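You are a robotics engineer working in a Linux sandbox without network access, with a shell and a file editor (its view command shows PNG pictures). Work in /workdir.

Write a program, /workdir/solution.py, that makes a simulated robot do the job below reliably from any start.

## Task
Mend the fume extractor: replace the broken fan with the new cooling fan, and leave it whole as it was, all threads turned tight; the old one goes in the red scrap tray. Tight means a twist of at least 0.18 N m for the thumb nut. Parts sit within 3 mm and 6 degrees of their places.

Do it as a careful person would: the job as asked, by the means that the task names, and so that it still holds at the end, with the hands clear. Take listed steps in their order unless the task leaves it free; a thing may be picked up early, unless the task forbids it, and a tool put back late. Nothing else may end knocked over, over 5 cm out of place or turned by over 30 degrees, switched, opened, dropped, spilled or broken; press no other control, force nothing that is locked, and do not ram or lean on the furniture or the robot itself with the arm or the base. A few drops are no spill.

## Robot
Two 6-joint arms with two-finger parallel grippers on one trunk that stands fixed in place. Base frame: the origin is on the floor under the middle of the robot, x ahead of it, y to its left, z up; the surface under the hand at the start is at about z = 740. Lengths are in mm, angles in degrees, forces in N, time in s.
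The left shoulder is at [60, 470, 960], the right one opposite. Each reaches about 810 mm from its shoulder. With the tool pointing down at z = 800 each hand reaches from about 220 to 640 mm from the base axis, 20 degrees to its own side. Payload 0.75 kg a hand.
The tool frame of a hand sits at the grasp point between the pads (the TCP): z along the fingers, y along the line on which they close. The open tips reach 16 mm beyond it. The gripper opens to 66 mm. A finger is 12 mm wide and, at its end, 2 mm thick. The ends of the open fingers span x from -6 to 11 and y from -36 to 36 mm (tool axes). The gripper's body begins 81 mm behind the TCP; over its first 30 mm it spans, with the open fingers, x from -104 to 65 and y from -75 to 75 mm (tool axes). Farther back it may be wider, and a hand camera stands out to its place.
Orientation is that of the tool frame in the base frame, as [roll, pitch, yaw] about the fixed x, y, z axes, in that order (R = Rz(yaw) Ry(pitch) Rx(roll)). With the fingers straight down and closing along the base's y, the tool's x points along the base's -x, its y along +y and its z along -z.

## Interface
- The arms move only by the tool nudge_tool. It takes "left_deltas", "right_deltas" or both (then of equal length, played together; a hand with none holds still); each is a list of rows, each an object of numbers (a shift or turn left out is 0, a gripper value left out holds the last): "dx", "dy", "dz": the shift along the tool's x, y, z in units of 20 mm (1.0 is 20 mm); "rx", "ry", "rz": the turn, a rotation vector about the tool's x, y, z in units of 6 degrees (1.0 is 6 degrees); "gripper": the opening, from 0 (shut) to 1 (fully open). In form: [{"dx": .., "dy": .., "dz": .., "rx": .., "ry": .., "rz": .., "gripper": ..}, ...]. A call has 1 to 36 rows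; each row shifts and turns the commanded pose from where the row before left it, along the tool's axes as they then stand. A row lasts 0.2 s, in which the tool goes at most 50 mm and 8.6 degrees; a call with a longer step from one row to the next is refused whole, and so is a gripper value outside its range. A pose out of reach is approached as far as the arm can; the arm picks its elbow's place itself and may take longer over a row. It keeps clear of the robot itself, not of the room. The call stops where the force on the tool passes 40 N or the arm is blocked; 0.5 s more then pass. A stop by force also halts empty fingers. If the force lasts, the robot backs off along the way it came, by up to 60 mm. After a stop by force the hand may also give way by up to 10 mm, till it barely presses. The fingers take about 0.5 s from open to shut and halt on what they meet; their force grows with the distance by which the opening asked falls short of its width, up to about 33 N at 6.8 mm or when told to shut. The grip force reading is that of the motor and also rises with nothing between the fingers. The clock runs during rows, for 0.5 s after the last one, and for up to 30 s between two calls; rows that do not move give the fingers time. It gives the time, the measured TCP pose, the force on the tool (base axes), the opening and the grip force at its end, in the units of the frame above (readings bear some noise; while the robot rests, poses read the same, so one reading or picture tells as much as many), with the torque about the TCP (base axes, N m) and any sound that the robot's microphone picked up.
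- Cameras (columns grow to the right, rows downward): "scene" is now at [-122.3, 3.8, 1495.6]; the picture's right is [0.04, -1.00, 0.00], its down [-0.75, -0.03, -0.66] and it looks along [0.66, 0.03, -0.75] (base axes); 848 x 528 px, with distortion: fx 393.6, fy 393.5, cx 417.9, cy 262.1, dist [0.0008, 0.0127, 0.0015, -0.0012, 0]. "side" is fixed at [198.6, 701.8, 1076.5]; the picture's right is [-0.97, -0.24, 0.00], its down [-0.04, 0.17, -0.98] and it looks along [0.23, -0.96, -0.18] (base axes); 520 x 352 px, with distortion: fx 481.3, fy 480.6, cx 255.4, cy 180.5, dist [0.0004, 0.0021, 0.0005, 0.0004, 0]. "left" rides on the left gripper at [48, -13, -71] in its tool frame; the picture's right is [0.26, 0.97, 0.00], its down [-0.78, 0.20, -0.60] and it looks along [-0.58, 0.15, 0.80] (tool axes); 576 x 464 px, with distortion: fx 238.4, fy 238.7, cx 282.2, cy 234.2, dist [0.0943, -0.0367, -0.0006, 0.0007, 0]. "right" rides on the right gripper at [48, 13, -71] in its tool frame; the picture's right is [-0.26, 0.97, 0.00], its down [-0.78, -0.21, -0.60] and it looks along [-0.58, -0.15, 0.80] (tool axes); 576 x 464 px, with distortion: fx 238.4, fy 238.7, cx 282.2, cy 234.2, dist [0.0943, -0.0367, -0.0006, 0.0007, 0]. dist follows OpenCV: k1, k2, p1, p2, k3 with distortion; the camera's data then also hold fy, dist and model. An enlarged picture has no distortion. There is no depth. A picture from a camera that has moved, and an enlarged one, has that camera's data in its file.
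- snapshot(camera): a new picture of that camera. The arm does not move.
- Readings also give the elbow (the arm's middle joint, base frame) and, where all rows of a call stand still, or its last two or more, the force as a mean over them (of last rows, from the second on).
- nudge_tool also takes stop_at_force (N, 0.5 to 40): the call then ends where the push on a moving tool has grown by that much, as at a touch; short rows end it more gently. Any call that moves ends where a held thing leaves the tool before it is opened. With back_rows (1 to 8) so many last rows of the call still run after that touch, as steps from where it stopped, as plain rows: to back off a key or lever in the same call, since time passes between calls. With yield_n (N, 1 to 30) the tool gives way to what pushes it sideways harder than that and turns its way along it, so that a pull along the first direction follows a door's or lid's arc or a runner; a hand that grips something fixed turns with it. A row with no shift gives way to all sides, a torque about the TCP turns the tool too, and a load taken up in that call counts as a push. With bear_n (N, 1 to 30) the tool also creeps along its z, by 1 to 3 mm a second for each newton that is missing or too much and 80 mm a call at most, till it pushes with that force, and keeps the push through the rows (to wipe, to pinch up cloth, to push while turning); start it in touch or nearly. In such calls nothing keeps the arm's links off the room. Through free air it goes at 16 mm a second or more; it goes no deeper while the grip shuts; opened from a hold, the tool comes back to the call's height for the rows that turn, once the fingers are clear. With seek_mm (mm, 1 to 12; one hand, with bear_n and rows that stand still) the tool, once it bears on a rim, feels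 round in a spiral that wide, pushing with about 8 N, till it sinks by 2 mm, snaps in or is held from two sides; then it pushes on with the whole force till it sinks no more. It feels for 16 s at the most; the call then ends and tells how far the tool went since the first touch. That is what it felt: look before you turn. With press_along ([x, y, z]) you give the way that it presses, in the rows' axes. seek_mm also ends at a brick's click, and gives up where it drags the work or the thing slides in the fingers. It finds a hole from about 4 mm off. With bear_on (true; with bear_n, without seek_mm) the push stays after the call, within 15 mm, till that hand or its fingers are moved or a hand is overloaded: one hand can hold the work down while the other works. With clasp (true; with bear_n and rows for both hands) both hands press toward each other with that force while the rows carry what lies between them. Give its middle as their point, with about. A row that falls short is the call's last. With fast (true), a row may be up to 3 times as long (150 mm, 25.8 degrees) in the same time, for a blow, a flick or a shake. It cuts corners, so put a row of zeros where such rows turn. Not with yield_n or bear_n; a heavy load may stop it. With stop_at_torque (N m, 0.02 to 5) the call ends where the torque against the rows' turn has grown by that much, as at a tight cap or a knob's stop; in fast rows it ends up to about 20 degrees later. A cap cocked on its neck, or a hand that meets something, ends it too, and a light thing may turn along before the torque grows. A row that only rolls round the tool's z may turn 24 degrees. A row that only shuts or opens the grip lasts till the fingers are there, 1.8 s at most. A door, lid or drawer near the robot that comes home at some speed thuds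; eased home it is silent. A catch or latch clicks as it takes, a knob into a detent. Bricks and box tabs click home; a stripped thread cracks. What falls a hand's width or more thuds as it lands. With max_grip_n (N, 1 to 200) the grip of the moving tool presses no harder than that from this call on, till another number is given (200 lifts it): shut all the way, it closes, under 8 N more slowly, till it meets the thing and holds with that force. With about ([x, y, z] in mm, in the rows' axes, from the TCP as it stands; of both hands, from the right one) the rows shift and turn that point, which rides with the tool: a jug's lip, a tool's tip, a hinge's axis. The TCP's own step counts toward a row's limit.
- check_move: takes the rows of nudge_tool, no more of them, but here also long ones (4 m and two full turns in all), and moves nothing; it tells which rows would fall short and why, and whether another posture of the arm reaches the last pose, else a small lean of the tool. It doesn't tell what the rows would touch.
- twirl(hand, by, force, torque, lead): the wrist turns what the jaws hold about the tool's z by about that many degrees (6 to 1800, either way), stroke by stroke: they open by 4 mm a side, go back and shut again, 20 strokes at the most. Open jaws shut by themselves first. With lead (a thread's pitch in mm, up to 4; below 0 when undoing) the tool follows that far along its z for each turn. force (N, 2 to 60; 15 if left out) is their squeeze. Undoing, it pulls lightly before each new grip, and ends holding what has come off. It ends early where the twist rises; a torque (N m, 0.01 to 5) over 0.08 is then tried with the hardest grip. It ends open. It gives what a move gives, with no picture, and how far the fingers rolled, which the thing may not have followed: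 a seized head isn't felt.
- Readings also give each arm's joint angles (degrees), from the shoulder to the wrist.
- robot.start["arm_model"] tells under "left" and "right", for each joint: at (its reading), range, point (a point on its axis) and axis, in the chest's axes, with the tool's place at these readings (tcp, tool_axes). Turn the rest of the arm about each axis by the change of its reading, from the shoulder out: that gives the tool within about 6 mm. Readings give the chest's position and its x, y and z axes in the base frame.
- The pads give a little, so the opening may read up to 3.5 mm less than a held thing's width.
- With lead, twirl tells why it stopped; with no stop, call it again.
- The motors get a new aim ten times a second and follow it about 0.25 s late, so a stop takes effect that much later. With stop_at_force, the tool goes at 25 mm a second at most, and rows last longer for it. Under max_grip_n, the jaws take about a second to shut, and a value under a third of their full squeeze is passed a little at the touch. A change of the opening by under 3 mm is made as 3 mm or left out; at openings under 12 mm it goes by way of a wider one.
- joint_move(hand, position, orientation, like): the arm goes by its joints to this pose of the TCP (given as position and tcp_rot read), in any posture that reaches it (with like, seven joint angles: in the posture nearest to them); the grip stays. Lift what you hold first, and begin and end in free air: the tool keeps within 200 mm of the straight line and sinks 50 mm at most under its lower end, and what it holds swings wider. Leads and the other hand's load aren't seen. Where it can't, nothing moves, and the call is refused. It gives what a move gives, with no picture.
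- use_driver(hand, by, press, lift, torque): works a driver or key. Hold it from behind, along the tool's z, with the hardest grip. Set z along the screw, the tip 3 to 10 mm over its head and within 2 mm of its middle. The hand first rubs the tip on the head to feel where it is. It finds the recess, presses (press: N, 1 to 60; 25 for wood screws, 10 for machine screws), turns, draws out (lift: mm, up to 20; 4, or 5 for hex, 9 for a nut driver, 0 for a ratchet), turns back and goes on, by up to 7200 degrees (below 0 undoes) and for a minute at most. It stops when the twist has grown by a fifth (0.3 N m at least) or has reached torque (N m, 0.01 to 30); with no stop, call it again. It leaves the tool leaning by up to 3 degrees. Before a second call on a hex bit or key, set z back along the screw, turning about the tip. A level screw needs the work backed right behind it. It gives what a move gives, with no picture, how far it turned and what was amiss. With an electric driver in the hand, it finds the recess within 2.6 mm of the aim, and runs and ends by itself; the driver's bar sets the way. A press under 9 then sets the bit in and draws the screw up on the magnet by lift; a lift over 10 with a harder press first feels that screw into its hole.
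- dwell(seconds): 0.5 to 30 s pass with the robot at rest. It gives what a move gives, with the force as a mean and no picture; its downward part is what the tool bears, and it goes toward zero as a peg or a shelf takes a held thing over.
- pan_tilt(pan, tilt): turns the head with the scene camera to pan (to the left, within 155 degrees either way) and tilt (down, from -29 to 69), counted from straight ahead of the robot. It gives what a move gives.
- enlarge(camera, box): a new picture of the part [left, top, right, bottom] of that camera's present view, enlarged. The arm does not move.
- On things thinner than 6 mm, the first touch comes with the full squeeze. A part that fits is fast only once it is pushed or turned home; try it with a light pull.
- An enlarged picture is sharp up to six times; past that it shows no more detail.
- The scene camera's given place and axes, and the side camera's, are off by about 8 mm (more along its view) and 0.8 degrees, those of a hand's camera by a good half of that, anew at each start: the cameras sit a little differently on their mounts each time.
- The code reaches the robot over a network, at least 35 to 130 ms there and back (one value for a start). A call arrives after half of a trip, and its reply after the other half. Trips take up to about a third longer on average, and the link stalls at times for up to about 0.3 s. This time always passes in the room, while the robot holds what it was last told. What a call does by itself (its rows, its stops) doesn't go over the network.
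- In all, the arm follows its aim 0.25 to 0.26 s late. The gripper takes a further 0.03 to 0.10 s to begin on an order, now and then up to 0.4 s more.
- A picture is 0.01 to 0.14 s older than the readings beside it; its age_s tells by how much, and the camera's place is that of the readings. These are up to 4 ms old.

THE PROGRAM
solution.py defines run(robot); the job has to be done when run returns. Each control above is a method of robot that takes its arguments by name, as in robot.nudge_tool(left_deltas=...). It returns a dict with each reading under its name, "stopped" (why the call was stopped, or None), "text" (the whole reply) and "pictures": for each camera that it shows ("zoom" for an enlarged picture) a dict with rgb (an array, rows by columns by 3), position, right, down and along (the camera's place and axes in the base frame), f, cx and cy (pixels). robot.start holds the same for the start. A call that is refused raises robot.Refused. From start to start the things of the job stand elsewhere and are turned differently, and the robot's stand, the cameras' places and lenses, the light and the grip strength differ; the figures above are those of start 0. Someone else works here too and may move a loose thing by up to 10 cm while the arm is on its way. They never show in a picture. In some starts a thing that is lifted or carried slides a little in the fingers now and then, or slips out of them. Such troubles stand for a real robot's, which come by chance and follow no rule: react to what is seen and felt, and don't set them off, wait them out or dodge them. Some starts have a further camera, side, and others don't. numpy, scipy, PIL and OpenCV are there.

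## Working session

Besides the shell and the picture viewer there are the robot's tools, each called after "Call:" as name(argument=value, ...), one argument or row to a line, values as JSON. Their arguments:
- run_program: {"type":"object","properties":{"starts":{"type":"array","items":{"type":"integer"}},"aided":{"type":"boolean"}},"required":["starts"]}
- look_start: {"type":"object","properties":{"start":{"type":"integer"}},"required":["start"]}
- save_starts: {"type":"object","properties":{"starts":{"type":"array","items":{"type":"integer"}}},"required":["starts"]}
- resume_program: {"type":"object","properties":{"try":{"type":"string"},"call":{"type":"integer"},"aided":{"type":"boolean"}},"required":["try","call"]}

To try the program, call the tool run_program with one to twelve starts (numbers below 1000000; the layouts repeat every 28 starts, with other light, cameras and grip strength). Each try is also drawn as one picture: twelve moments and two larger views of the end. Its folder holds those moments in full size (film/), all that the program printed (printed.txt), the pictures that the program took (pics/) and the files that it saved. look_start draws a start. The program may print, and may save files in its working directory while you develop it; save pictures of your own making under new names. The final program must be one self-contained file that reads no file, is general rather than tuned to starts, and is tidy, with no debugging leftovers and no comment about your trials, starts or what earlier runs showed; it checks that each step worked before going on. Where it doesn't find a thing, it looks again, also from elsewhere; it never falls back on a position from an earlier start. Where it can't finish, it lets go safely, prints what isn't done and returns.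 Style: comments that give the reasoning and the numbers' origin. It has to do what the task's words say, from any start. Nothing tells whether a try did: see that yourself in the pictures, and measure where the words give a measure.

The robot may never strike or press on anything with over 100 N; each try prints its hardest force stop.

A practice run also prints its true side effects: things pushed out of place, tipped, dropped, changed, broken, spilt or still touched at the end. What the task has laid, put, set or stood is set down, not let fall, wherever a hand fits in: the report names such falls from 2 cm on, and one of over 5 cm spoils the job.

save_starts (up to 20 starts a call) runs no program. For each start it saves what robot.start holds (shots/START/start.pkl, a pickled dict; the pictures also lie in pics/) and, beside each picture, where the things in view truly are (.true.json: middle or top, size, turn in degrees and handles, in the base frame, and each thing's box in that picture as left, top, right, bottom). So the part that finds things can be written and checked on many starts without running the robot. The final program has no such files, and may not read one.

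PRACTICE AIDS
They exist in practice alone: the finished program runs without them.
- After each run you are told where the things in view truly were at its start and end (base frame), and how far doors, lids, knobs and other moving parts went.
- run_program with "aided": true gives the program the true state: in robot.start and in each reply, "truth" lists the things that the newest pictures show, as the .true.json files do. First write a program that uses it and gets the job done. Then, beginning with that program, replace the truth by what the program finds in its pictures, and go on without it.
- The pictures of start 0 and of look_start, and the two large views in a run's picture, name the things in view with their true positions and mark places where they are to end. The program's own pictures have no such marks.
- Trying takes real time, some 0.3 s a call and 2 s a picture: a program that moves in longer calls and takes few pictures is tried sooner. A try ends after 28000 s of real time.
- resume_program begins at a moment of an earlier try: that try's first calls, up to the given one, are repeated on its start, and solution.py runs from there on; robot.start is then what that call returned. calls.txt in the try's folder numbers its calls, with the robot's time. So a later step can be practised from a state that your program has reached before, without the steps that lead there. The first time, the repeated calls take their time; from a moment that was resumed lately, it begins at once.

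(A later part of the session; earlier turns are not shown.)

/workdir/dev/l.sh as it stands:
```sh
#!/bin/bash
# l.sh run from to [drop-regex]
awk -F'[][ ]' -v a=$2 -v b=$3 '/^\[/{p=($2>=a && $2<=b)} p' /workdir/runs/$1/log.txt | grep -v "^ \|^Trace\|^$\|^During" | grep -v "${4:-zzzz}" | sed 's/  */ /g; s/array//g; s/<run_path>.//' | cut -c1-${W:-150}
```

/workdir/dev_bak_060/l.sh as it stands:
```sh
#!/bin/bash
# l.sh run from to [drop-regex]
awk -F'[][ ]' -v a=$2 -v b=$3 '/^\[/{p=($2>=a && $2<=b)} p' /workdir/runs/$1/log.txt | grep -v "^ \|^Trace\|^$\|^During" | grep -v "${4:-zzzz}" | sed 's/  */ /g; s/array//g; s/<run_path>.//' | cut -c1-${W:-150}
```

```bash
cd /workdir/dev; W=260 ./l.sh 070_start303 330 410 | grep -v "\] [lr] " | cut -c1-200 | head -120; ls /workdir/runs/070_start303/pics | grep -E "^(39|40|41)" | grep png; sed -n 1,80p h.py
```

```text
[333 570] fit look extractor 0.90 234 [ 2.2 0.3 0.4 -0. 0.3 0.3]
[333 570] err left [ 0.1 0.6 -1. -2.5 -0.5 1.8] [-25.1 1.2 0.8]
[333 570] T base[382,11,797]/-61/0 fan[370,33,798]/-61/0 fan[395,-11,798]/29/0 shroud[383,10,800]/-61/0 filter[383,11,818]/-61/0 grille[383,11,830]/-61/0 nut[350,67,843]/114/0
[333 570] fit measure thumb nut 0.89 59 [-0.3 -0. -0.2 -0.4 -0. -0.1]
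[333 570] LIFT 1.6 [0.1 0. ]
[333 570] tighten left thumb nut
[362 601] fit look extractor 0.89 232 [ 3.2 -2.6 0. -0.1 0.3 2.4]
[362 601] err left [ 0.2 0.7 -1. -2.5 -0.4 1.8] [-25.1 1.1 0.9]
[362 601] T base[383,15,797]/-58/0 fan[370,37,798]/-58/0 fan[396,-6,798]/32/0 shroud[383,15,800]/-58/0 filter[383,15,818]/-58/0 grille[383,15,830]/-58/0 nut[349,71,842]/-180/0 broken[502,-285,762]/29/
[362 601] fit measure thumb nut 0.88 58 [-0.7 0.1 0.2 -0.3 0.2 -0.1]
[362 601] LIFT 0.8 [0.1 0. ]
[362 601] tighten left thumb nut
[376 616] fit look extractor 0.92 244 [ 3.2 -1.7 -0.3 -0.1 -0.5 1. ]
[376 616] err left [ 0.2 0.7 -1.1 -2.4 -0.6 1.7] [-25.1 1.1 0.7]
[376 616] T base[383,18,797]/-57/0 fan[370,40,798]/-57/0 fan[397,-3,798]/33/0 shroud[383,18,800]/-57/0 filter[383,18,818]/-57/0 grille[383,18,830]/-57/0 nut[348,73,842]/75/0
[376 616] fit measure thumb nut 0.86 57 [-0.4 0.1 0.3 -0.1 -0.1 0. ]
[376 616] LIFT 0.4 [0.1 0.1]
[378 619] DONE extractor[371 26 748 122] scrap[ 490 -279 748 89] cover[371 26 788 122] new[385 5 788 32] broken[ 491 -279 753 -151] sound[357 48 788 122] thumb[ 433 -164 748 -61] thumb[336 81 835 122]
[378 619] CK 10@378
[378 619] STEP 10 screw on the second nut
[378 619] choose thumb nut ('right', 'lean 0', [([ 432.9, -163.9, 748. , -60.8]), ([405.6, -28.6, 835. , -87.8])])
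[378 619] grasp right thumb nut
[383 632] fit look thumb nut 0.89 59 [-2.4 1.3 1. -0.2 0.1 0. ]
[383 632] err right [-0.5 -0.2 0.1 0.3 0.4 -2.7] [-11.2 6.3 0.6]
[385 634] fit look thumb nut 0.94 62 [-0.3 -0.1 -0.1 -0.5 -0.1 -0. ]
[385 634] err right [-0.5 -0.3 0.2 0.3 0.4 -2.8] [-11.3 6.4 0.8]
[387 636] lift right
[389 638] fit find_load thumb nut 0.95 63 [-0.5 0.2 0.3 -0.5 -0.3 -0. ]
[389 638] load [ 4.6 -0.4 18.5] tilt 1
[389 638] T nut[441,-166,768]/25/1
[391 642] fit find_load thumb nut 0.85 56 [ 0.1 -0. -0. -0.2 -0.3 -0. ]
[391 642] load [ 4.6 -0.4 18.5] tilt 1
[391 642] fit look extractor 0.94 308 [ 1. -0.5 -1.3 0.5 0.5 0.6]
[391 642] err right [-0.7 -0.6 -0.2 0.5 0.5 -2.6] [-13.5 3.8 -3.3]
[391 642] T nut[410,-32,911]/-2/1
[393 643] fit find_load thumb nut 0.85 56 [ 0. 0. -0. -0.1 0. -0. ]
[393 643] load [ 4.6 -0.4 18.5] tilt 1
[393 643] fit look extractor 0.97 247 [-0.3 -0.4 0. -0.1 0.2 0.1]
[393 643] err right [-0.8 -0.6 -0.1 0.7 0.6 -2.6] [-13.5 3.7 -3.2]
[393 643] T nut[414,-29,865]/-1/0
[393 643] land right
[396 646] fit find_load thumb nut 0.88 58 [-0. 0.1 -0.1 -0. 0.2 -0. ]
[396 646] load [ 4.5 -0.4 18.6] tilt 1
[396 646] fit look extractor 0.97 239 [ 0. 0. 0.1 -0.1 0.1 0. ]
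[396 646] err right [-0.8 -0.6 -0.1 0.7 0.5 -2.7] [-13.4 3.6 -3.3]
[396 646] T nut[415,-28,860]/-1/1
[398 647] fit find_load thumb nut 0.88 58 [-0. -0. 0.1 0.1 -0. -0. ]
[398 647] load [ 4.5 -0.4 18.5] tilt 1
[398 647] fit look extractor 0.97 243 [-0.3 -0. 0.1 -0.1 0.1 -0.1]
[398 647] err right [-0.8 -0.6 -0.1 0.8 0.6 -2.7] [-13.4 3.7 -3.3]
[398 647] T nut[413,-28,861]/-1/1
[409 657] fit find_load thumb nut 0.83 55 [ 0.1 0.1 -0.2 -0. -0.3 -0. ]
[409 657] load [ 4.4 -0.5 18.7] tilt 1
[409 657] fit look extractor 0.97 235 [-0.2 -0.2 -0.1 -0. 0.2 0. ]
[409 657] err right [-0.9 -0.6 -0.1 0.9 0.6 -2.7] [-13.4 3.7 -3.2]
[409 657] T nut[413,-28,850]/-1/0
[409 657] LANDED thumb nut [-0.3 -0.5 -4.8]
[410 658] release right thumb nut extractor
403_left.png
418_left.png


# ---- development harness
import pickle, json, os, traceback, sys
np.set_printoptions(precision=1, suppress=True, linewidth=220)
def tw(T): v=twist(T); v[3:]=np.degrees(v[3:]); return v
CALLS=[0]; TRUTH={}; LOG=open('log.txt','w'); NOW=[0]; NV=[0]
def log(*a): print('[%d %.0f]'%(CALLS[0],NOW[0]),*a,file=LOG,flush=True)
_call=Link.call
def _counted(self,name,**a):
    CALLS[0]+=1
    r=_call(self,name,**a); NOW[0]=self.state['time_s']
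    for t in r.get('truth',[]):
        if 'centre' in t and 'yaw' in t and not any(w in t['name'] for w in ('leaflet','cloth')): TRUTH.setdefault(CALLS[0],[]).append((t['name'].split()[-1] if 'broken' not in t['name'] else 'broken',[int(c) for c in t['centre']],t['yaw'],t['tilt']))
    if name=='nudge_tool':
        h='left' if 'left_deltas' in a else 'right'; rows=a[h+'_deltas']
        extra=[l for l in r['text'].split('\n') if l and not l.startswith(('left','right','chest','head','time','stops so far'))]; extra=[e.replace('; the commanded pose is now the measured one','') for e in extra]
        log(' ',h[0],len(rows),[round(x['gripper']*66) for x in rows if 'gripper' in x] or '',np.array(r[h+'_position']),'F',np.array(r[h+'_wrist_force']),'Tz',r[h+'_torque'][2],'gap',r[h+'_finger_gap'],'grip %.0f'%r[h+'_finger_force'] if r[h+'_finger_force']>3 else '','q6 %.1f'%r[h+'_joint angles'][-1] if abs(r[h+'_torque'][2])>0.12 else '',extra or '')
        if extra and not any(w in str(extra) for w in ('torque grew','first touch','stopped in row')): print('!',CALLS[0],str(extra)[:80])
    return r
Link.call=_counted
_sight=sight
def sight(view,plain,full,guess,reach,spread,*a,**k):
    f=_sight(view,plain,full,guess,reach,spread,*a,**k); fr=sys._getframe(1)
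    t=fr.f_locals.get('part') or (fr.f_locals.get('load') if fr.f_locals.get('load') is not None and reach==6 else fr.f_locals.get('thing'))
    if fr.f_code.co_name=='watch_cover': t=fr.f_locals['piece' if reach==8 else 'base']
    if fr.f_code.co_name=='recognise': RECO.append((f.count,round(f.share,2),int(np.degrees(np.arccos(np.clip(f.pose[2,2],-1,1)))),int(f.pose[2,3]))); return f
    log('   fit',fr.f_code.co_name,getattr(t,'name',''),'%.2f'%f.share,f.count,tw(inv(guess)@f.pose))
    if f.share<0.7 and fr.f_code.co_name!='search' or KEEP:
        NV[0]+=1
        pickle.dump(dict(pic=dict(rgb=view.rgb,f=view.f[0],fy=view.f[1],cx=view.c[0],cy=view.c[1],dist=view.dist,position=view.pose[:3,3],right=view.pose[:3,0],down=view.pose[:3,1],along=view.pose[:3,2]),hiders=[(s.blocks,p) for s,p in view.hiders],full=full.__dict__,plain=plain.__dict__,guess=guess,pose=f.pose,reach=reach,spread=spread),open('v%04d_%d.pkl'%(CALLS[0],NV[0]),'wb'))
    return f
KEEP=False; RECO=[]
def _wrap(cls,name,after=None):
    f=getattr(cls,name)
    def g(self,*a,**k):
        if after is None: log(name,*[x.name for x in a if hasattr(x,'name')])
        r=f(self,*a,**k)
        if after: after(self,a,r)
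        return r
    setattr(cls,name,g)
for n in ('grasp','release','set_down','land','slide','survey','tighten','spin_on','lift','stand_back','retrieve','put_on_studs'): _wrap(Job,n)
_wrap(Hand,'fix',lambda h,a,r:log('   err',h.name,np.degrees(h.error[:6]),h.error[6:]))
_wrap(Hand,'find_fingers',lambda h,a,r:log('   fingers',r,tw(h.mount)))
_wrap(Job,'nut_lift',lambda j,a,r:log('   LIFT %.1f'%r,(inv(nut_seat(a[1]))@j.bench.nuts[a[1]].local)[:2,3]))
_wrap(Planner,'choose',lambda p,a,r:log('   choose',a[0].name,r and (r[0].name,'lean %.0f'%np.degrees(np.arcsin(-r[1][2,0])),[np.r_[P[:3,3],yaw_of(P)] for P in r[2]])))
_wrap(Planner,'working_pose',lambda p,a,r:log('   working',r is not None and np.r_[r[:2,3],yaw_of(r)]))
_wrap(Hand,'seek')
_wrap(Job,'land',lambda j,a,r:log('   LANDED',j.bench.load(a[0]).name,(inv(j.bench.base.pose()@a[1])@j.bench.load(a[0]).pose())[:3,3]-[0,0,a[2]]))
_wrap(Bench,'find_load',lambda b,a,r:log('   load',tw(inv(DOWN)@a[2].local)[:3]*[-1,1,-1],'tilt %.0f'%tilt_of(a[2].local)))
SEEN={}
def _obs(b,a,r):
    if CALLS[0] in TRUTH:
        new=[t for t in TRUTH[CALLS[0]] if t[0] not in ('board',) and t not in SEEN.get(t[0],[])]
        for n in set(t[0] for t in new): SEEN[n]=[t for t in TRUTH[CALLS[0]] if t[0]==n]
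        if new: log('   T',' '.join('%s%s/%g/%g'%(t[0],str(t[1]).replace(' ',''),t[2],t[3]) for t in new))
_wrap(Bench,'look',_obs); _wrap(Job,'watch_cover',lambda j,a,r:(log('   rel',tw(inv(j.bench.base.pose()@a[0].seat)@a[0].pose())),_obs(j,a,r)))
def _reco(b,a,r):
    view,t,pt=a; NV[0]+=1; _obs(b,a,r); log('   RECO',t.name,pt,r is not None and np.r_[apply(r,t.height/2*UP),yaw_of(r),np.degrees(np.arccos(np.clip(r[2,2],-1,1)))],sorted(RECO)[::-1][:9:4]); RECO.clear()
    pickle.dump(dict(pic=dict(rgb=view.rgb,f=view.f[0],fy=view.f[1],cx=view.c[0],cy=view.c[1],dist=view.dist,position=view.pose[:3,3],right=view.pose[:3,0],down=view.pose[:3,1],along=view.pose[:3,2]),hiders=[(s.blocks,p) for s,p in view.hiders],full=t.shape().__dict__,name=t.name,point=pt,pose=shift(*pt) if r is None else r),open('r%04d.pkl'%CALLS[0],'wb'))
_rec=Bench.recognise; _wrap(Bench,"recognise",_reco)
# saboteur: lets go of a carried thing in mid-move
SAB={}; STEP=[0]; JOB=[None]; _play=Hand.play
def _sab(self,path,opening=None,**o):
    b=JOB[0].bench if JOB[0] else None; t=b and b.load(self); k=STEP[0]
    if SAB.get(k) and t is not None and t is not b.base and not any(np.isscalar(e) for e in path) and sys._getframe(2).f_code.co_name!='comes_off':
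        if SAB[k]>len(path): SAB[k]-=len(path)
        else:
            n=SAB.pop(k); log('SABOTAGE',t.name,sys._getframe(2).f_code.co_name); print('[sab %s %d]'%(t.name,CALLS[0]),end=' ')
            if n>2: _play(self,path[:n-2])
            plan=[];aim=self.aim
            for e in path[max(n-2,0):n+2]: plan+=self.rows(aim,e); aim=e
            rows=[r for r,_ in plan]; rows[min(1,len(rows)-1)]['gripper']=min(1,(self.gap()+9)/66); rows+=[{'dx':0.0}]*4+[{'gripper':(self.gap()-8)/66}]
            self.link.call('nudge_tool',**{self.name+'_deltas':rows[:36]}); self.rebase(); raise Trouble('sabotage')
    return _play(self,path,opening,**o)
Hand.play=_sab
def state(job): return ' '.join('%s%s'%(t.name.split()[0],np.r_[t.pose()[:3,3],yaw_of(t.pose())].round().astype(int)) for t in job.bench.things if t.local is not None)
def save(job,k):
    b=job.bench; b.link.call('dwell',seconds=0.5); idx=lambda h:None if h is None else ('h',b.hands.index(h)) if isinstance(h,Hand) else ('t',b.things.index(h))
    o=b.overview
```

```bash
cd /workdir/dev; grep -n "T " /workdir/runs/070_start303/log.txt | sed -n 1,400p | awk -F'[][ ]' '$2>=360 && $2<=445' | cut -c1-300; cat held.py | head -50; ls /workdir/runs/070_start303/pics | grep png | tr '\n' ' ' | cut -c1-2500
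```

```text
671:[362 601]    T base[383,15,797]/-58/0 fan[370,37,798]/-58/0 fan[396,-6,798]/32/0 shroud[383,15,800]/-58/0 filter[383,15,818]/-58/0 grille[383,15,830]/-58/0 nut[349,71,842]/-180/0 broken[502,-285,762]/29/0
673:[362 601]    LIFT 0.8 [0.1 0. ]
690:[376 616]    T base[383,18,797]/-57/0 fan[370,40,798]/-57/0 fan[397,-3,798]/33/0 shroud[383,18,800]/-57/0 filter[383,18,818]/-57/0 grille[383,18,830]/-57/0 nut[348,73,842]/75/0
692:[376 616]    LIFT 0.4 [0.1 0.1]
713:[389 638]    T nut[441,-166,768]/25/1
719:[391 642]    T nut[410,-32,911]/-2/1
725:[393 643]    T nut[414,-29,865]/-1/0
733:[396 646]    T nut[415,-28,860]/-1/1
739:[398 647]    T nut[413,-28,861]/-1/1
754:[409 657]    T nut[413,-28,850]/-1/0
763:[414 668]    T nut[412,-25,844]/3/31
847:[440 723]    T nut[414,-23,916]/3/31
from lib import *
import re,os
from PIL import Image
def pics(run):
    d='/workdir/runs/'+run
    calls=[int(l.split()[0]) for l in open(d+'/calls.txt') if l.split()[-1] in('snapshot','enlarge')]
    fs=sorted((f for f in glob.glob(d+'/pics/*.png') if not os.path.basename(f).startswith('000')),key=lambda f:int(os.path.basename(f).split('_')[0]))
    assert len(fs)==len(calls),(len(fs),len(calls))
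    return dict(zip(calls,fs))
def mounts(run):
    m={}
    for l in open('/workdir/runs/%s/log.txt'%run):
        if ' fingers ' in l and 'None' in l:
            v=np.array(l[l.rindex('[')+1:l.rindex(']')].split(),float); v[3:]=np.radians(v[3:]); m['left' if v[1]<0 else 'right']=untwist(v)
    return m
def hview(run,call,gap=23.5):
    f=pics(run)[call]; d=json.load(open(f[:-3]+'json')); d['rgb']=np.array(Image.open(f).convert('RGB')); v=View(d)
    v.pose=mounts(run)[f.split('_')[-1][:-4]]; v.hiders=[(make_jaws(gap),inv(v.pose))]
    return v
if __name__=='__main__':
    ims=[];names=[]
    for run,call in (('068_start297',259),('068_start297',261),('062_start249',436),('062_start249',438)):
        v=hview(run,call)
        for k in (-3,-2,-1,0,1,2,3):
            g=shift(2.5-0.62*k,0,19+0.8*k)@DOWN
            f=fit_shape(v,NUT,g,[3,3,3,4,4,0],(3,2,1.5,.8,.6))
            print(run,call,k,f.pose[:3,3],tw(inv(DOWN)@f.pose)[3:5],'%.2f'%f.share,f.count,np.sqrt(np.diag(np.linalg.inv(f.information+np.diag([1/9,1/9,1/9,200,200,1e8]))))[:3])
            if k in(-2,2): ims.append(draw(v,[(NUT,f.pose)],zoom=6)); names.append('%s %d %d'%(run,call,k))
    mont(ims,4,450,names)
000_left.png 000_right.png 000_scene.png 000_side.png 010_scene.png 011_zoom.png 012_zoom.png 014_zoom.png 015_left.png 020_zoom.png 021_right.png 025_zoom.png 029_left.png 031_left.png 033_left.png 047_left.png 054_right.png 056_right.png 060_right.png 065_right.png 069_right.png 074_right.png 079_right.png 083_right.png 088_right.png 093_right.png 097_right.png 100_right.png 106_right.png 112_right.png 118_left.png 120_left.png 125_left.png 128_left.png 131_left.png 134_left.png 139_left.png 143_left.png 147_left.png 151_left.png 155_left.png 160_left.png 165_left.png 170_left.png 174_left.png 176_left.png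 179_left.png 183_left.png 186_left.png 192_left.png 196_zoom.png 200_right.png 204_right.png 208_right.png 211_right.png 217_right.png 221_right.png 223_right.png 227_right.png 231_right.png 233_right.png 235_right.png 237_right.png 244_right.png 248_right.png 255_left.png 257_left.png 259_left.png 263_left.png 268_zoom.png 269_zoom.png 271_zoom.png 272_zoom.png 277_zoom.png 278_zoom.png 289_left.png 291_left.png 295_left.png 297_left.png 299_left.png 301_left.png 310_left.png 315_left.png 317_left.png 323_left.png 328_left.png 333_left.png 339_left.png 344_left.png 373_left.png 403_left.png 418_left.png 425_right.png 427_right.png 431_right.png 433_right.png 435_right.png 438_right.png 440_right.png 452_right.png 457_right.png 459_right.png 462_zoom.png 465_right.png 467_right.png 471_right.png 472_right.png 473_zoom.png 476_zoom.png 478_right.png 480_right.png 485_right.png 499_right.png 500_right.png 501_zoom.png 504_zoom.png 508_right.png 510_right.png 512_right.png 516_right.png 519_right.png 524_right.png 527_right.png 529_right.png 533_right.png 535_right.png 537_right.png 540_right.png 545_right.png 550_right.png 552_right.png 557_right.png 562_right.png 568_right.png 572_right.png 575_right.png 604_right.png 632_right.png 648_right.png 653_zoom.png 655_left.png 657_left.png 659_left.png 665_left.png 668_zoom.png 670_zoom.png 671_zoom.png 672_zoom.png 673_zoom.png 674_zoom.png 
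```

```bash
cd /workdir/dev; cat p2_vision.py
```

```text
# ----------------------------------------------------------------------------------------------
# Pictures and the fitting of shapes to their edges
# ----------------------------------------------------------------------------------------------

# Each edge of a shape says how its inner side differs from its outer one, as weights on the
# logarithms of red, green and blue. Such differences don't depend on brightness or colour cast.
DARK = (-1 / 3, -1 / 3, -1 / 3)
LIGHT = (1 / 3, 1 / 3, 1 / 3)
DULL = (0.0, 0.0, -1.0)  # black against grey as well as against blue
BLUE = (-1.0, 0.0, 1.0)
WARM = (1.0, 0.0, -1.0)
YELLOW = (0.4, 0.6, -1.0)
RED = (1.0, -1.0, 0.0)
UP = np.array([0.0, 0.0, 1.0])


class View:
    """One picture with its lens and the best guess of its camera's pose."""

    def __init__(self, picture):
        self.rgb = np.asarray(picture["rgb"])
        self.f = np.array([picture["f"], picture.get("fy", picture["f"])], float)
        self.c = np.array([picture["cx"], picture["cy"]], float)
        self.dist = np.array(picture["dist"] if picture.get("dist") is not None else [0] * 5, float)
        axes = np.stack([picture["right"], picture["down"], picture["along"]], 1)
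        self.pose = frame(Rotation.from_matrix(axes).as_matrix(), picture["position"])
        self.smooth = cv2.GaussianBlur(self.rgb.astype(np.float32), (0, 0), 0.8)
        self.size = np.array(self.rgb.shape[1::-1], float)
        self.hiders = []  # (shape, pose in the camera's frame) of what may stand in the way

    def lens(self, points):
        """Pixels of points that are given in the camera's frame."""
        z = np.maximum(points[..., 2], 1.0)
        x, y = np.clip(points[..., 0] / z, -2, 2), np.clip(points[..., 1] / z, -2, 2)
        k1, k2, p1, p2, k3 = self.dist
        r2 = np.minimum(x * x + y * y, 2.6)  # the polynomial folds back outside the picture
        s = 1 + r2 * (k1 + r2 * (k2 + r2 * k3))
        u = x * s + 2 * p1 * x * y + p2 * (r2 + 2 * x * x)
        v = y * s + p1 * (r2 + 2 * y * y) + 2 * p2 * x * y
        return np.stack([u, v], -1) * self.f + self.c

    def project(self, points):
        return self.lens(apply(inv(self.pose), points))

    def box(self, points, margin):
        pixels = self.project(np.reshape(points, (-1, 3)))
        return np.r_[np.maximum(pixels.min(0) - margin, 0), np.minimum(pixels.max(0) + margin, self.size)]

    def rays(self, pixels):
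        """Directions in the camera's frame."""
        K = np.array([[self.f[0], 0, self.c[0]], [0, self.f[1], self.c[1]], [0, 0, 1]])
        xy = cv2.undistortPoints(np.asarray(pixels, float).reshape(-1, 1, 2), K, self.dist)[:, 0]
        return np.c_[xy, np.ones(len(xy))]

    def on_level(self, pixels, z):
        rays = self.rays(pixels) @ self.pose[:3, :3].T
        return self.pose[:3, 3] + rays * ((z - self.pose[2, 3]) / np.minimum(rays[:, 2], -1e-3))[:, None]

    def inside(self, pixels, margin=0.0):
        return np.all((pixels >= margin) & (pixels <= self.size - 1 - margin), axis=-1)

    def hidden(self, points):
        """Which of these points (in the camera's frame) lie behind something that is known."""
        hidden = np.zeros(len(points), bool)
        for other, place in self.hiders:
            hidden |= other.hides(inv(place)[:3, 3], apply(inv(place), points), 0.0)
        return hidden

    def shows(self, points):
        points = apply(inv(self.pose), points)
        return (points[:, 2] > 15) & self.inside(self.lens(points), 1) & ~self.hidden(points)

    def tones(self, points):
        """Logarithms of red, green and blue where these points lie; 12 keeps the grain in black down."""
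        return np.log(self.colours(self.project(points)) + 12)

    def colours(self, pixels):
        pixels = np.asarray(pixels, np.float32)
        grid = pixels.reshape(-1, pixels.shape[-2], 2)
        out = cv2.remap(self.smooth, grid, None, cv2.INTER_LINEAR, borderMode=cv2.BORDER_REPLICATE)
        return out.reshape(pixels.shape[:-1] + (3,))


def outline(half_x, half_y, radius, step, centre=(0, 0)):
    """Points and outward normals round a rectangle with rounded corners (or round a circle)."""
    points, normals = [], []
    for k, (sx, sy) in enumerate(((1, 1), (-1, 1), (-1, -1), (1, -1))):
        corner = np.array([sx * (half_x - radius), sy * (half_y - radius)])
        count = max(2, int(round(radius * np.pi / 2 / step)))
        for a in (k + (np.arange(count) + 0.5) / count) * np.pi / 2:
            normals.append([np.cos(a), np.sin(a)])
            points.append(corner + radius * np.array(normals[-1]))
        side = np.array([np.cos((k + 1) * np.pi / 2), np.sin((k + 1) * np.pi / 2)])
        length = 2 * ((half_y if k % 2 else half_x) - radius)
        count = int(round(length / step))
        for s in (np.arange(count) + 0.5) / max(count, 1) * length:
            normals.append(side)
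            points.append(corner + radius * side + s * np.array([-side[1], side[0]]))
    return np.array(points) + centre, np.array(normals)


def along_line(start, end, step):
    count = max(1, int(round(norm(np.subtract(end, start)) / step)))
    return np.add(start, np.outer((np.arange(count) + 0.5) / count, np.subtract(end, start)))


class Shape:
    """The edges by which a thing is known in a picture, and the convex blocks that it fills."""

    def __init__(self):
        # A row: point, direction, a step to the inner side, the normal of the face on that side,
        # the contrast, and how many mm the true edge may lie off the drawn one.
        self.edges = np.zeros((0, 16))
        # The same for round bars, with their radius as a 17th number: their two side lines
        # depend on where they are seen from.
        self.rods = np.zeros((0, 17))
        self.blocks = []  # each a set of planes: outward normal and distance
        self.tops = np.zeros((0, 3))  # points on its upper faces, which a hand must keep clear of

    def add(self, points, along, inward, face, contrast, slack):
        columns = [np.broadcast_to(c, (len(points), 3)) for c in (points, along, inward, face, contrast)]
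        self.edges = np.vstack([self.edges, np.hstack(columns + [np.full((len(points), 1), slack)])])

    def ring(self, half_x, half_y, radius, z, contrast, side="top", centre=(0, 0), step=4.0, slack=0.1):
        """A level outline. Its inner side is the flat "top", or the wall "above" or "below" it.

        Only where they stand against the background, a top's outline is a "rim" and a wall's lower end a "foot".
        A "lip" is a rim that juts out, and so counts from straight above too."""
        xy, out = outline(half_x, half_y, radius, step, centre)
        out = np.c_[out, np.zeros(len(out))]
        inward, face = {"top": (-out, UP), "rim": (-out, -out), "above": (UP, out), "below": (-UP, out),
                        "foot": (UP, UP + 0.17 * out), "lip": (-out, 0.25 * UP - out)}[side]
        self.add(np.c_[xy, np.full(len(xy), z)], np.cross(UP, out), inward, face, contrast, slack)

    def circle(self, radius, z, contrast, side="top", centre=(0, 0), step=3.0, slack=0.1):
        self.ring(radius, radius, radius, z, contrast, side, centre, step, slack)

    def line(self, start, end, inward, face, contrast, step=3.0, slack=0.1):
        self.add(along_line(start, end, step), unit(np.subtract(end, start)), unit(inward), unit(face), contrast, slack)

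    def rod(self, start, end, radius, contrast, step=3.0, slack=0.1):
        points = along_line(start, end, step)
        rest = np.r_[unit(np.subtract(end, start)), np.zeros(6), contrast, slack, radius]
        self.rods = np.vstack([self.rods, np.c_[points, np.tile(rest, (len(points), 1))]])

    def block(self, half_x, half_y, radius, z0, z1, centre=(0, 0)):
        a = np.arange(16) * np.pi / 8
        out = np.c_[np.cos(a), np.sin(a)]
        reach = np.abs(out) @ [half_x - radius, half_y - radius] + radius + out @ np.array(centre, float)
        self.blocks.append(np.vstack([np.c_[out, np.zeros(16), reach], [0, 0, 1, z1], [0, 0, -1, -z0]]))
        for inset in np.arange(0, min(half_x, half_y), 14.0):
            xy = outline(half_x - inset, half_y - inset, max(radius - inset, 0), 12.0, centre)[0]
            self.tops = np.vstack([self.tops, np.c_[xy, np.full(len(xy), z1)]])

    def hull(self, points):
        self.blocks.append(np.unique(ConvexHull(points).equations.round(6), axis=0) * [1, 1, 1, -1])

    def grown(self, by):
        """Its blocks alone, larger by so many mm all round."""
        shape = Shape()
        shape.blocks = [planes + [0, 0, 0, by] for planes in self.blocks]
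        return shape

    def clearance(self, poses, points):
        """For each of its poses, about how far its blocks stay from the points."""
        if len(points) == 0:
            return np.full(len(poses), np.inf)
        local = (points - poses[:, None, :3, 3]) @ poses[:, :3, :3]
        return np.min([(local @ planes[:, :3].T - planes[:, 3]).max(2).min(1) for planes in self.blocks], 0)

    def joined(self, other, pose=np.eye(4)):
        """This shape with another one that stands at `pose` in it."""
        both, edges, rods = Shape(), other.edges.copy(), other.rods.copy()
        for rows in (edges, rods):
            rows[:, :12] = (rows[:, :12].reshape(-1, 3) @ pose[:3, :3].T).reshape(-1, 12)
            rows[:, :3] += pose[:3, 3]
        both.edges, both.rods = np.vstack([self.edges, edges]), np.vstack([self.rods, rods])
        both.blocks = self.blocks + [(planes * [1, 1, 1, -1]) @ inv(pose) * [1, 1, 1, -1] for planes in other.blocks]
        both.tops = np.vstack([self.tops, apply(pose, other.tops)])
        return both

    def edges_from(self, eye):
        rows = [self.edges]
        to_eye, along, radius = eye - self.rods[:, :3], self.rods[:, 3:6], self.rods[:, 16:]
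        across = to_eye - along * np.sum(to_eye * along, 1, keepdims=True)
        near = np.minimum(radius / np.maximum(np.linalg.norm(across, axis=1, keepdims=True), 1e-6), 0.9)
        for sign in (-1, 1):
            out = near * unit(across) + sign * np.sqrt(1 - near ** 2) * np.cross(along, unit(across))
            rows.append(np.c_[self.rods[:, :3] + radius * out, along, -out, unit(across), self.rods[:, 12:16]])
        rows = np.vstack(rows)
        # a face that is seen at under 7 degrees is too narrow to give a clean edge
        return rows[np.sum(unit(eye - rows[:, :3]) * rows[:, 9:12], 1) > 0.12]

    def hides(self, eye, points, grown):
        """Which points can't be seen from the eye, with the blocks grown by so many mm."""
        hidden = np.zeros(len(points), bool)
        for planes in self.blocks:
            room = planes[:, 3] + grown - points @ planes[:, :3].T
            rate = (eye - points) @ planes[:, :3].T
            t = room / np.where(np.abs(rate) < 1e-9, 1e-9, rate)
            enter = np.max(np.where(rate < -1e-9, t, 0), 1)
            leave = np.min(np.where(rate < -1e-9, 1, t), 1)
            hidden |= enter < np.minimum(leave, 1)
        return hidden


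def visible_edges(view, shape, seen, margin=3.0):
    """The shape's edges that the view shows when the shape stands at `seen` in the camera's frame.

    Gives their points in the camera's frame, their pixels, their normals in the picture (pointing
    to the inner side), contrasts and slacks."""
    eye = inv(seen)[:3, 3]
    rows = shape.edges_from(eye)
    rows = rows[~shape.hides(eye, rows[:, :3], -0.35)]
    points = apply(seen, rows[:, :3])
    pixels = view.lens(points)
    keep = (points[:, 2] > 15) & view.inside(pixels, margin) & ~view.hidden(points)
    rows, points, pixels = rows[keep], points[keep], pixels[keep]
    along = unit(view.lens(points + 0.1 * rows[:, 3:6] @ seen[:3, :3].T) - pixels)
    inward = view.lens(points + 0.1 * rows[:, 6:9] @ seen[:3, :3].T) - pixels
    normals = np.c_[-along[:, 1], along[:, 0]]
    normals *= np.where(np.sum(normals * inward, 1) < 0, -1, 1)[:, None]
    return points, pixels, normals, rows[:, 12:15], rows[:, 15]


def edge_candidates(view, pixels, normals, contrasts, reach):
    """Up to three edges of the right kind within `reach` pixels along each normal.

    Gives their offsets in pixels and their strengths (0 where there is none)."""
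    span = int(np.ceil(reach)) + 4
    steps = np.arange(-span, span + 1.0)
    along = np.c_[-normals[:, 1], normals[:, 0]]
    line = pixels[:, None] + steps[:, None] * normals[:, None]
    colour = sum(view.colours(line + k * along[:, None]) for k in (-1.2, 0, 1.2)) / 3
    tone = np.einsum("nsc,nc->ns", np.log(colour + 12), contrasts)
    rise = np.zeros_like(tone)
    rise[:, 2:-2] = tone[:, 4:] - tone[:, :-4]
    # The place comes from the plain colour gradient, since the logarithm would pull it to the dark side.
    slope = np.zeros_like(tone)
    slope[:, 1:-1] = np.linalg.norm(colour[:, 2:] - colour[:, :-2], axis=2)
    peak = np.zeros(tone.shape, bool)
    peak[:, 1:-1] = (slope[:, 1:-1] >= slope[:, :-2]) & (slope[:, 1:-1] > slope[:, 2:])
    strength = np.where(peak & (rise > 0.09) & (np.abs(steps) <= span - 4) & view.inside(line, 1), rise, 0)
    best = np.clip(np.argsort(-strength, 1)[:, :3], 1, 2 * span - 1)
    before, at, after = (np.take_along_axis(slope, best + k, 1) for k in (-1, 0, 1))
    fraction = np.clip(0.5 * (before - after) / np.minimum(before - 2 * at + after, -1e-6), -0.5, 0.5)
    strength = np.take_along_axis(strength, best, 1)
    return steps[best] + fraction, np.where(strength > 0.3 * strength[:, :1], strength, 0)


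class Fit:
    """What a fit found: the pose, the share of visible edges that matched, and its firmness."""

    def __init__(self, pose, share=0.0, count=0, information=np.zeros((6, 6))):
        self.pose, self.share, self.count, self.information = pose, share, count, information


def fit_shape(view, shape, guess, spread, reaches, prior=None):
    """Move the shape from `guess` (base frame) till its edges lie on those in the view.

    spread: how far (three mm, three degrees, in the shape's axes) the pose may lie from `prior`.
    reaches: how many mm around each edge is searched, round by round."""
    pose, prior = guess, guess if prior is None else prior
    stiffness = np.diag(1 / np.maximum(np.r_[spread[:3], np.radians(spread[3:])], 1e-4) ** 2)
    for reach in reaches:
        seen = inv(view.pose) @ pose
        points, pixels, normals, contrasts, slack = visible_edges(view, shape, seen)
        if len(points) < 12:
            return Fit(pose)
        scale = view.f[0] / np.median(points[:, 2])
        window, noise = max(reach * scale, 2.5), np.hypot(0.35, slack * scale)
        offsets, strengths = edge_candidates(view, pixels, normals, contrasts, window)
        local = apply(inv(seen), points)
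        moves = [np.broadcast_to(e, local.shape) for e in np.eye(3)] + [np.cross(e, local) / 50 for e in np.eye(3)]
        slopes = [np.sum((view.lens(points + 0.05 * m @ seen[:3, :3].T) - pixels) * normals, 1) / 0.05 for m in moves]
        slopes = np.stack(slopes, 1) * [1, 1, 1, 50, 50, 50]
        step, away = np.zeros(6), twist(inv(prior) @ pose)
        for width in (1.0, 0.7, 0.5, 0.35, 0.25):
            # Each sample pulls toward its nearest candidate, the less the farther off that is.
            limit = np.maximum(window * width * 1.3, 3.5 * noise)
            misses = np.where(strengths > 0, offsets - (slopes @ step)[:, None], 1e6)
            miss = np.take_along_axis(misses, np.argmin(np.abs(misses), 1)[:, None], 1)[:, 0]
            weights = np.maximum(1 - (miss / limit) ** 2, 0) ** 2 / np.maximum(noise, limit / 5) ** 2
            weights *= 0.25  # neighbouring samples share their errors
            information = slopes.T @ (weights[:, None] * slopes)
            step += np.linalg.solve(information + stiffness, slopes.T @ (weights * miss) - stiffness @ (away + step))
        pose = pose @ untwist(step)
    matched = np.abs(miss) < 3 * noise
    return Fit(pose, float(matched.mean()), int(matched.sum()), information)


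def slide_shape(view, shape, guess, reach):
    """Slide the shape's picture by up to `reach` mm to where most edges fit; gives pose and score."""
    seen = inv(view.pose) @ guess
    points, pixels, normals, contrasts, _ = visible_edges(view, shape, seen)
    if len(points) < 8:
        return guess, 0.0
    pick = np.linspace(0, len(points) - 1, min(len(points), 160)).astype(int)
    pixels, normals, contrasts = pixels[pick], normals[pick], contrasts[pick]
    middle = points.mean(0)
    scale = view.f[0] / middle[2]
    gap = max(2.0, reach * scale / 14)
    steps = np.arange(-14, 15) * min(gap, reach * scale / 14)
    slides = np.stack(np.meshgrid(steps, steps), -1).reshape(-1, 2)
    at = pixels[:, None] + slides
    rise = np.log((view.colours(at + gap * normals[:, None]) + 12) / (view.colours(at - gap * normals[:, None]) + 12))
    scores = np.clip(np.einsum("nsc,nc->ns", rise, contrasts), -0.3, 0.5).mean(0) / 0.5
    best = np.argmax(scores)
    before, after = unit(view.rays(view.lens(middle) + np.array([[0, 0], slides[best]])))
    return view.pose @ untwist(np.r_[0, 0, 0, np.cross(before, after)]) @ seen, float(scores[best])


def sight(view, plain, full, guess, reach, spread, tries=12):
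    """Fit a shape that may be up to `reach` mm from the guess: right there, else roughly first.

    Parallel edges can trap a fit: one slot out and tilted by 5 degrees, the grille still matches with 0.93 of its
    edges. So one that is poor or far from the guess is tried again from starts scattered within the spread."""
    def score(fit):
        return fit.share - 0.004 * norm(fit.pose[:3, 3] - guess[:3, 3]) - 0.008 * angle_of(inv(guess) @ fit.pose)
    fine, scatter = (3, 2, 1.5, 0.8, 0.6), np.random.default_rng(0)
    fits = [fit_shape(view, full, guess, spread, fine)]
    for k in range(tries):
        if max(map(score, fits)) < (0.9 if k < 6 else 0.75):
            start = guess @ untwist((k > 1) * scatter.normal(0, 0.6, 6) * np.r_[spread[:3], np.radians(spread[3:])])
            start = slide_shape(view, plain, start, reach)[0] if k else start
            rough = fit_shape(view, plain, start, spread, (6, 4, 3, 2) if reach > 6 else (3, 2))
            fits.append(fit_shape(view, full, rough.pose, spread, fine, start if k < 2 else rough.pose))
    return max(fits, key=score)
```

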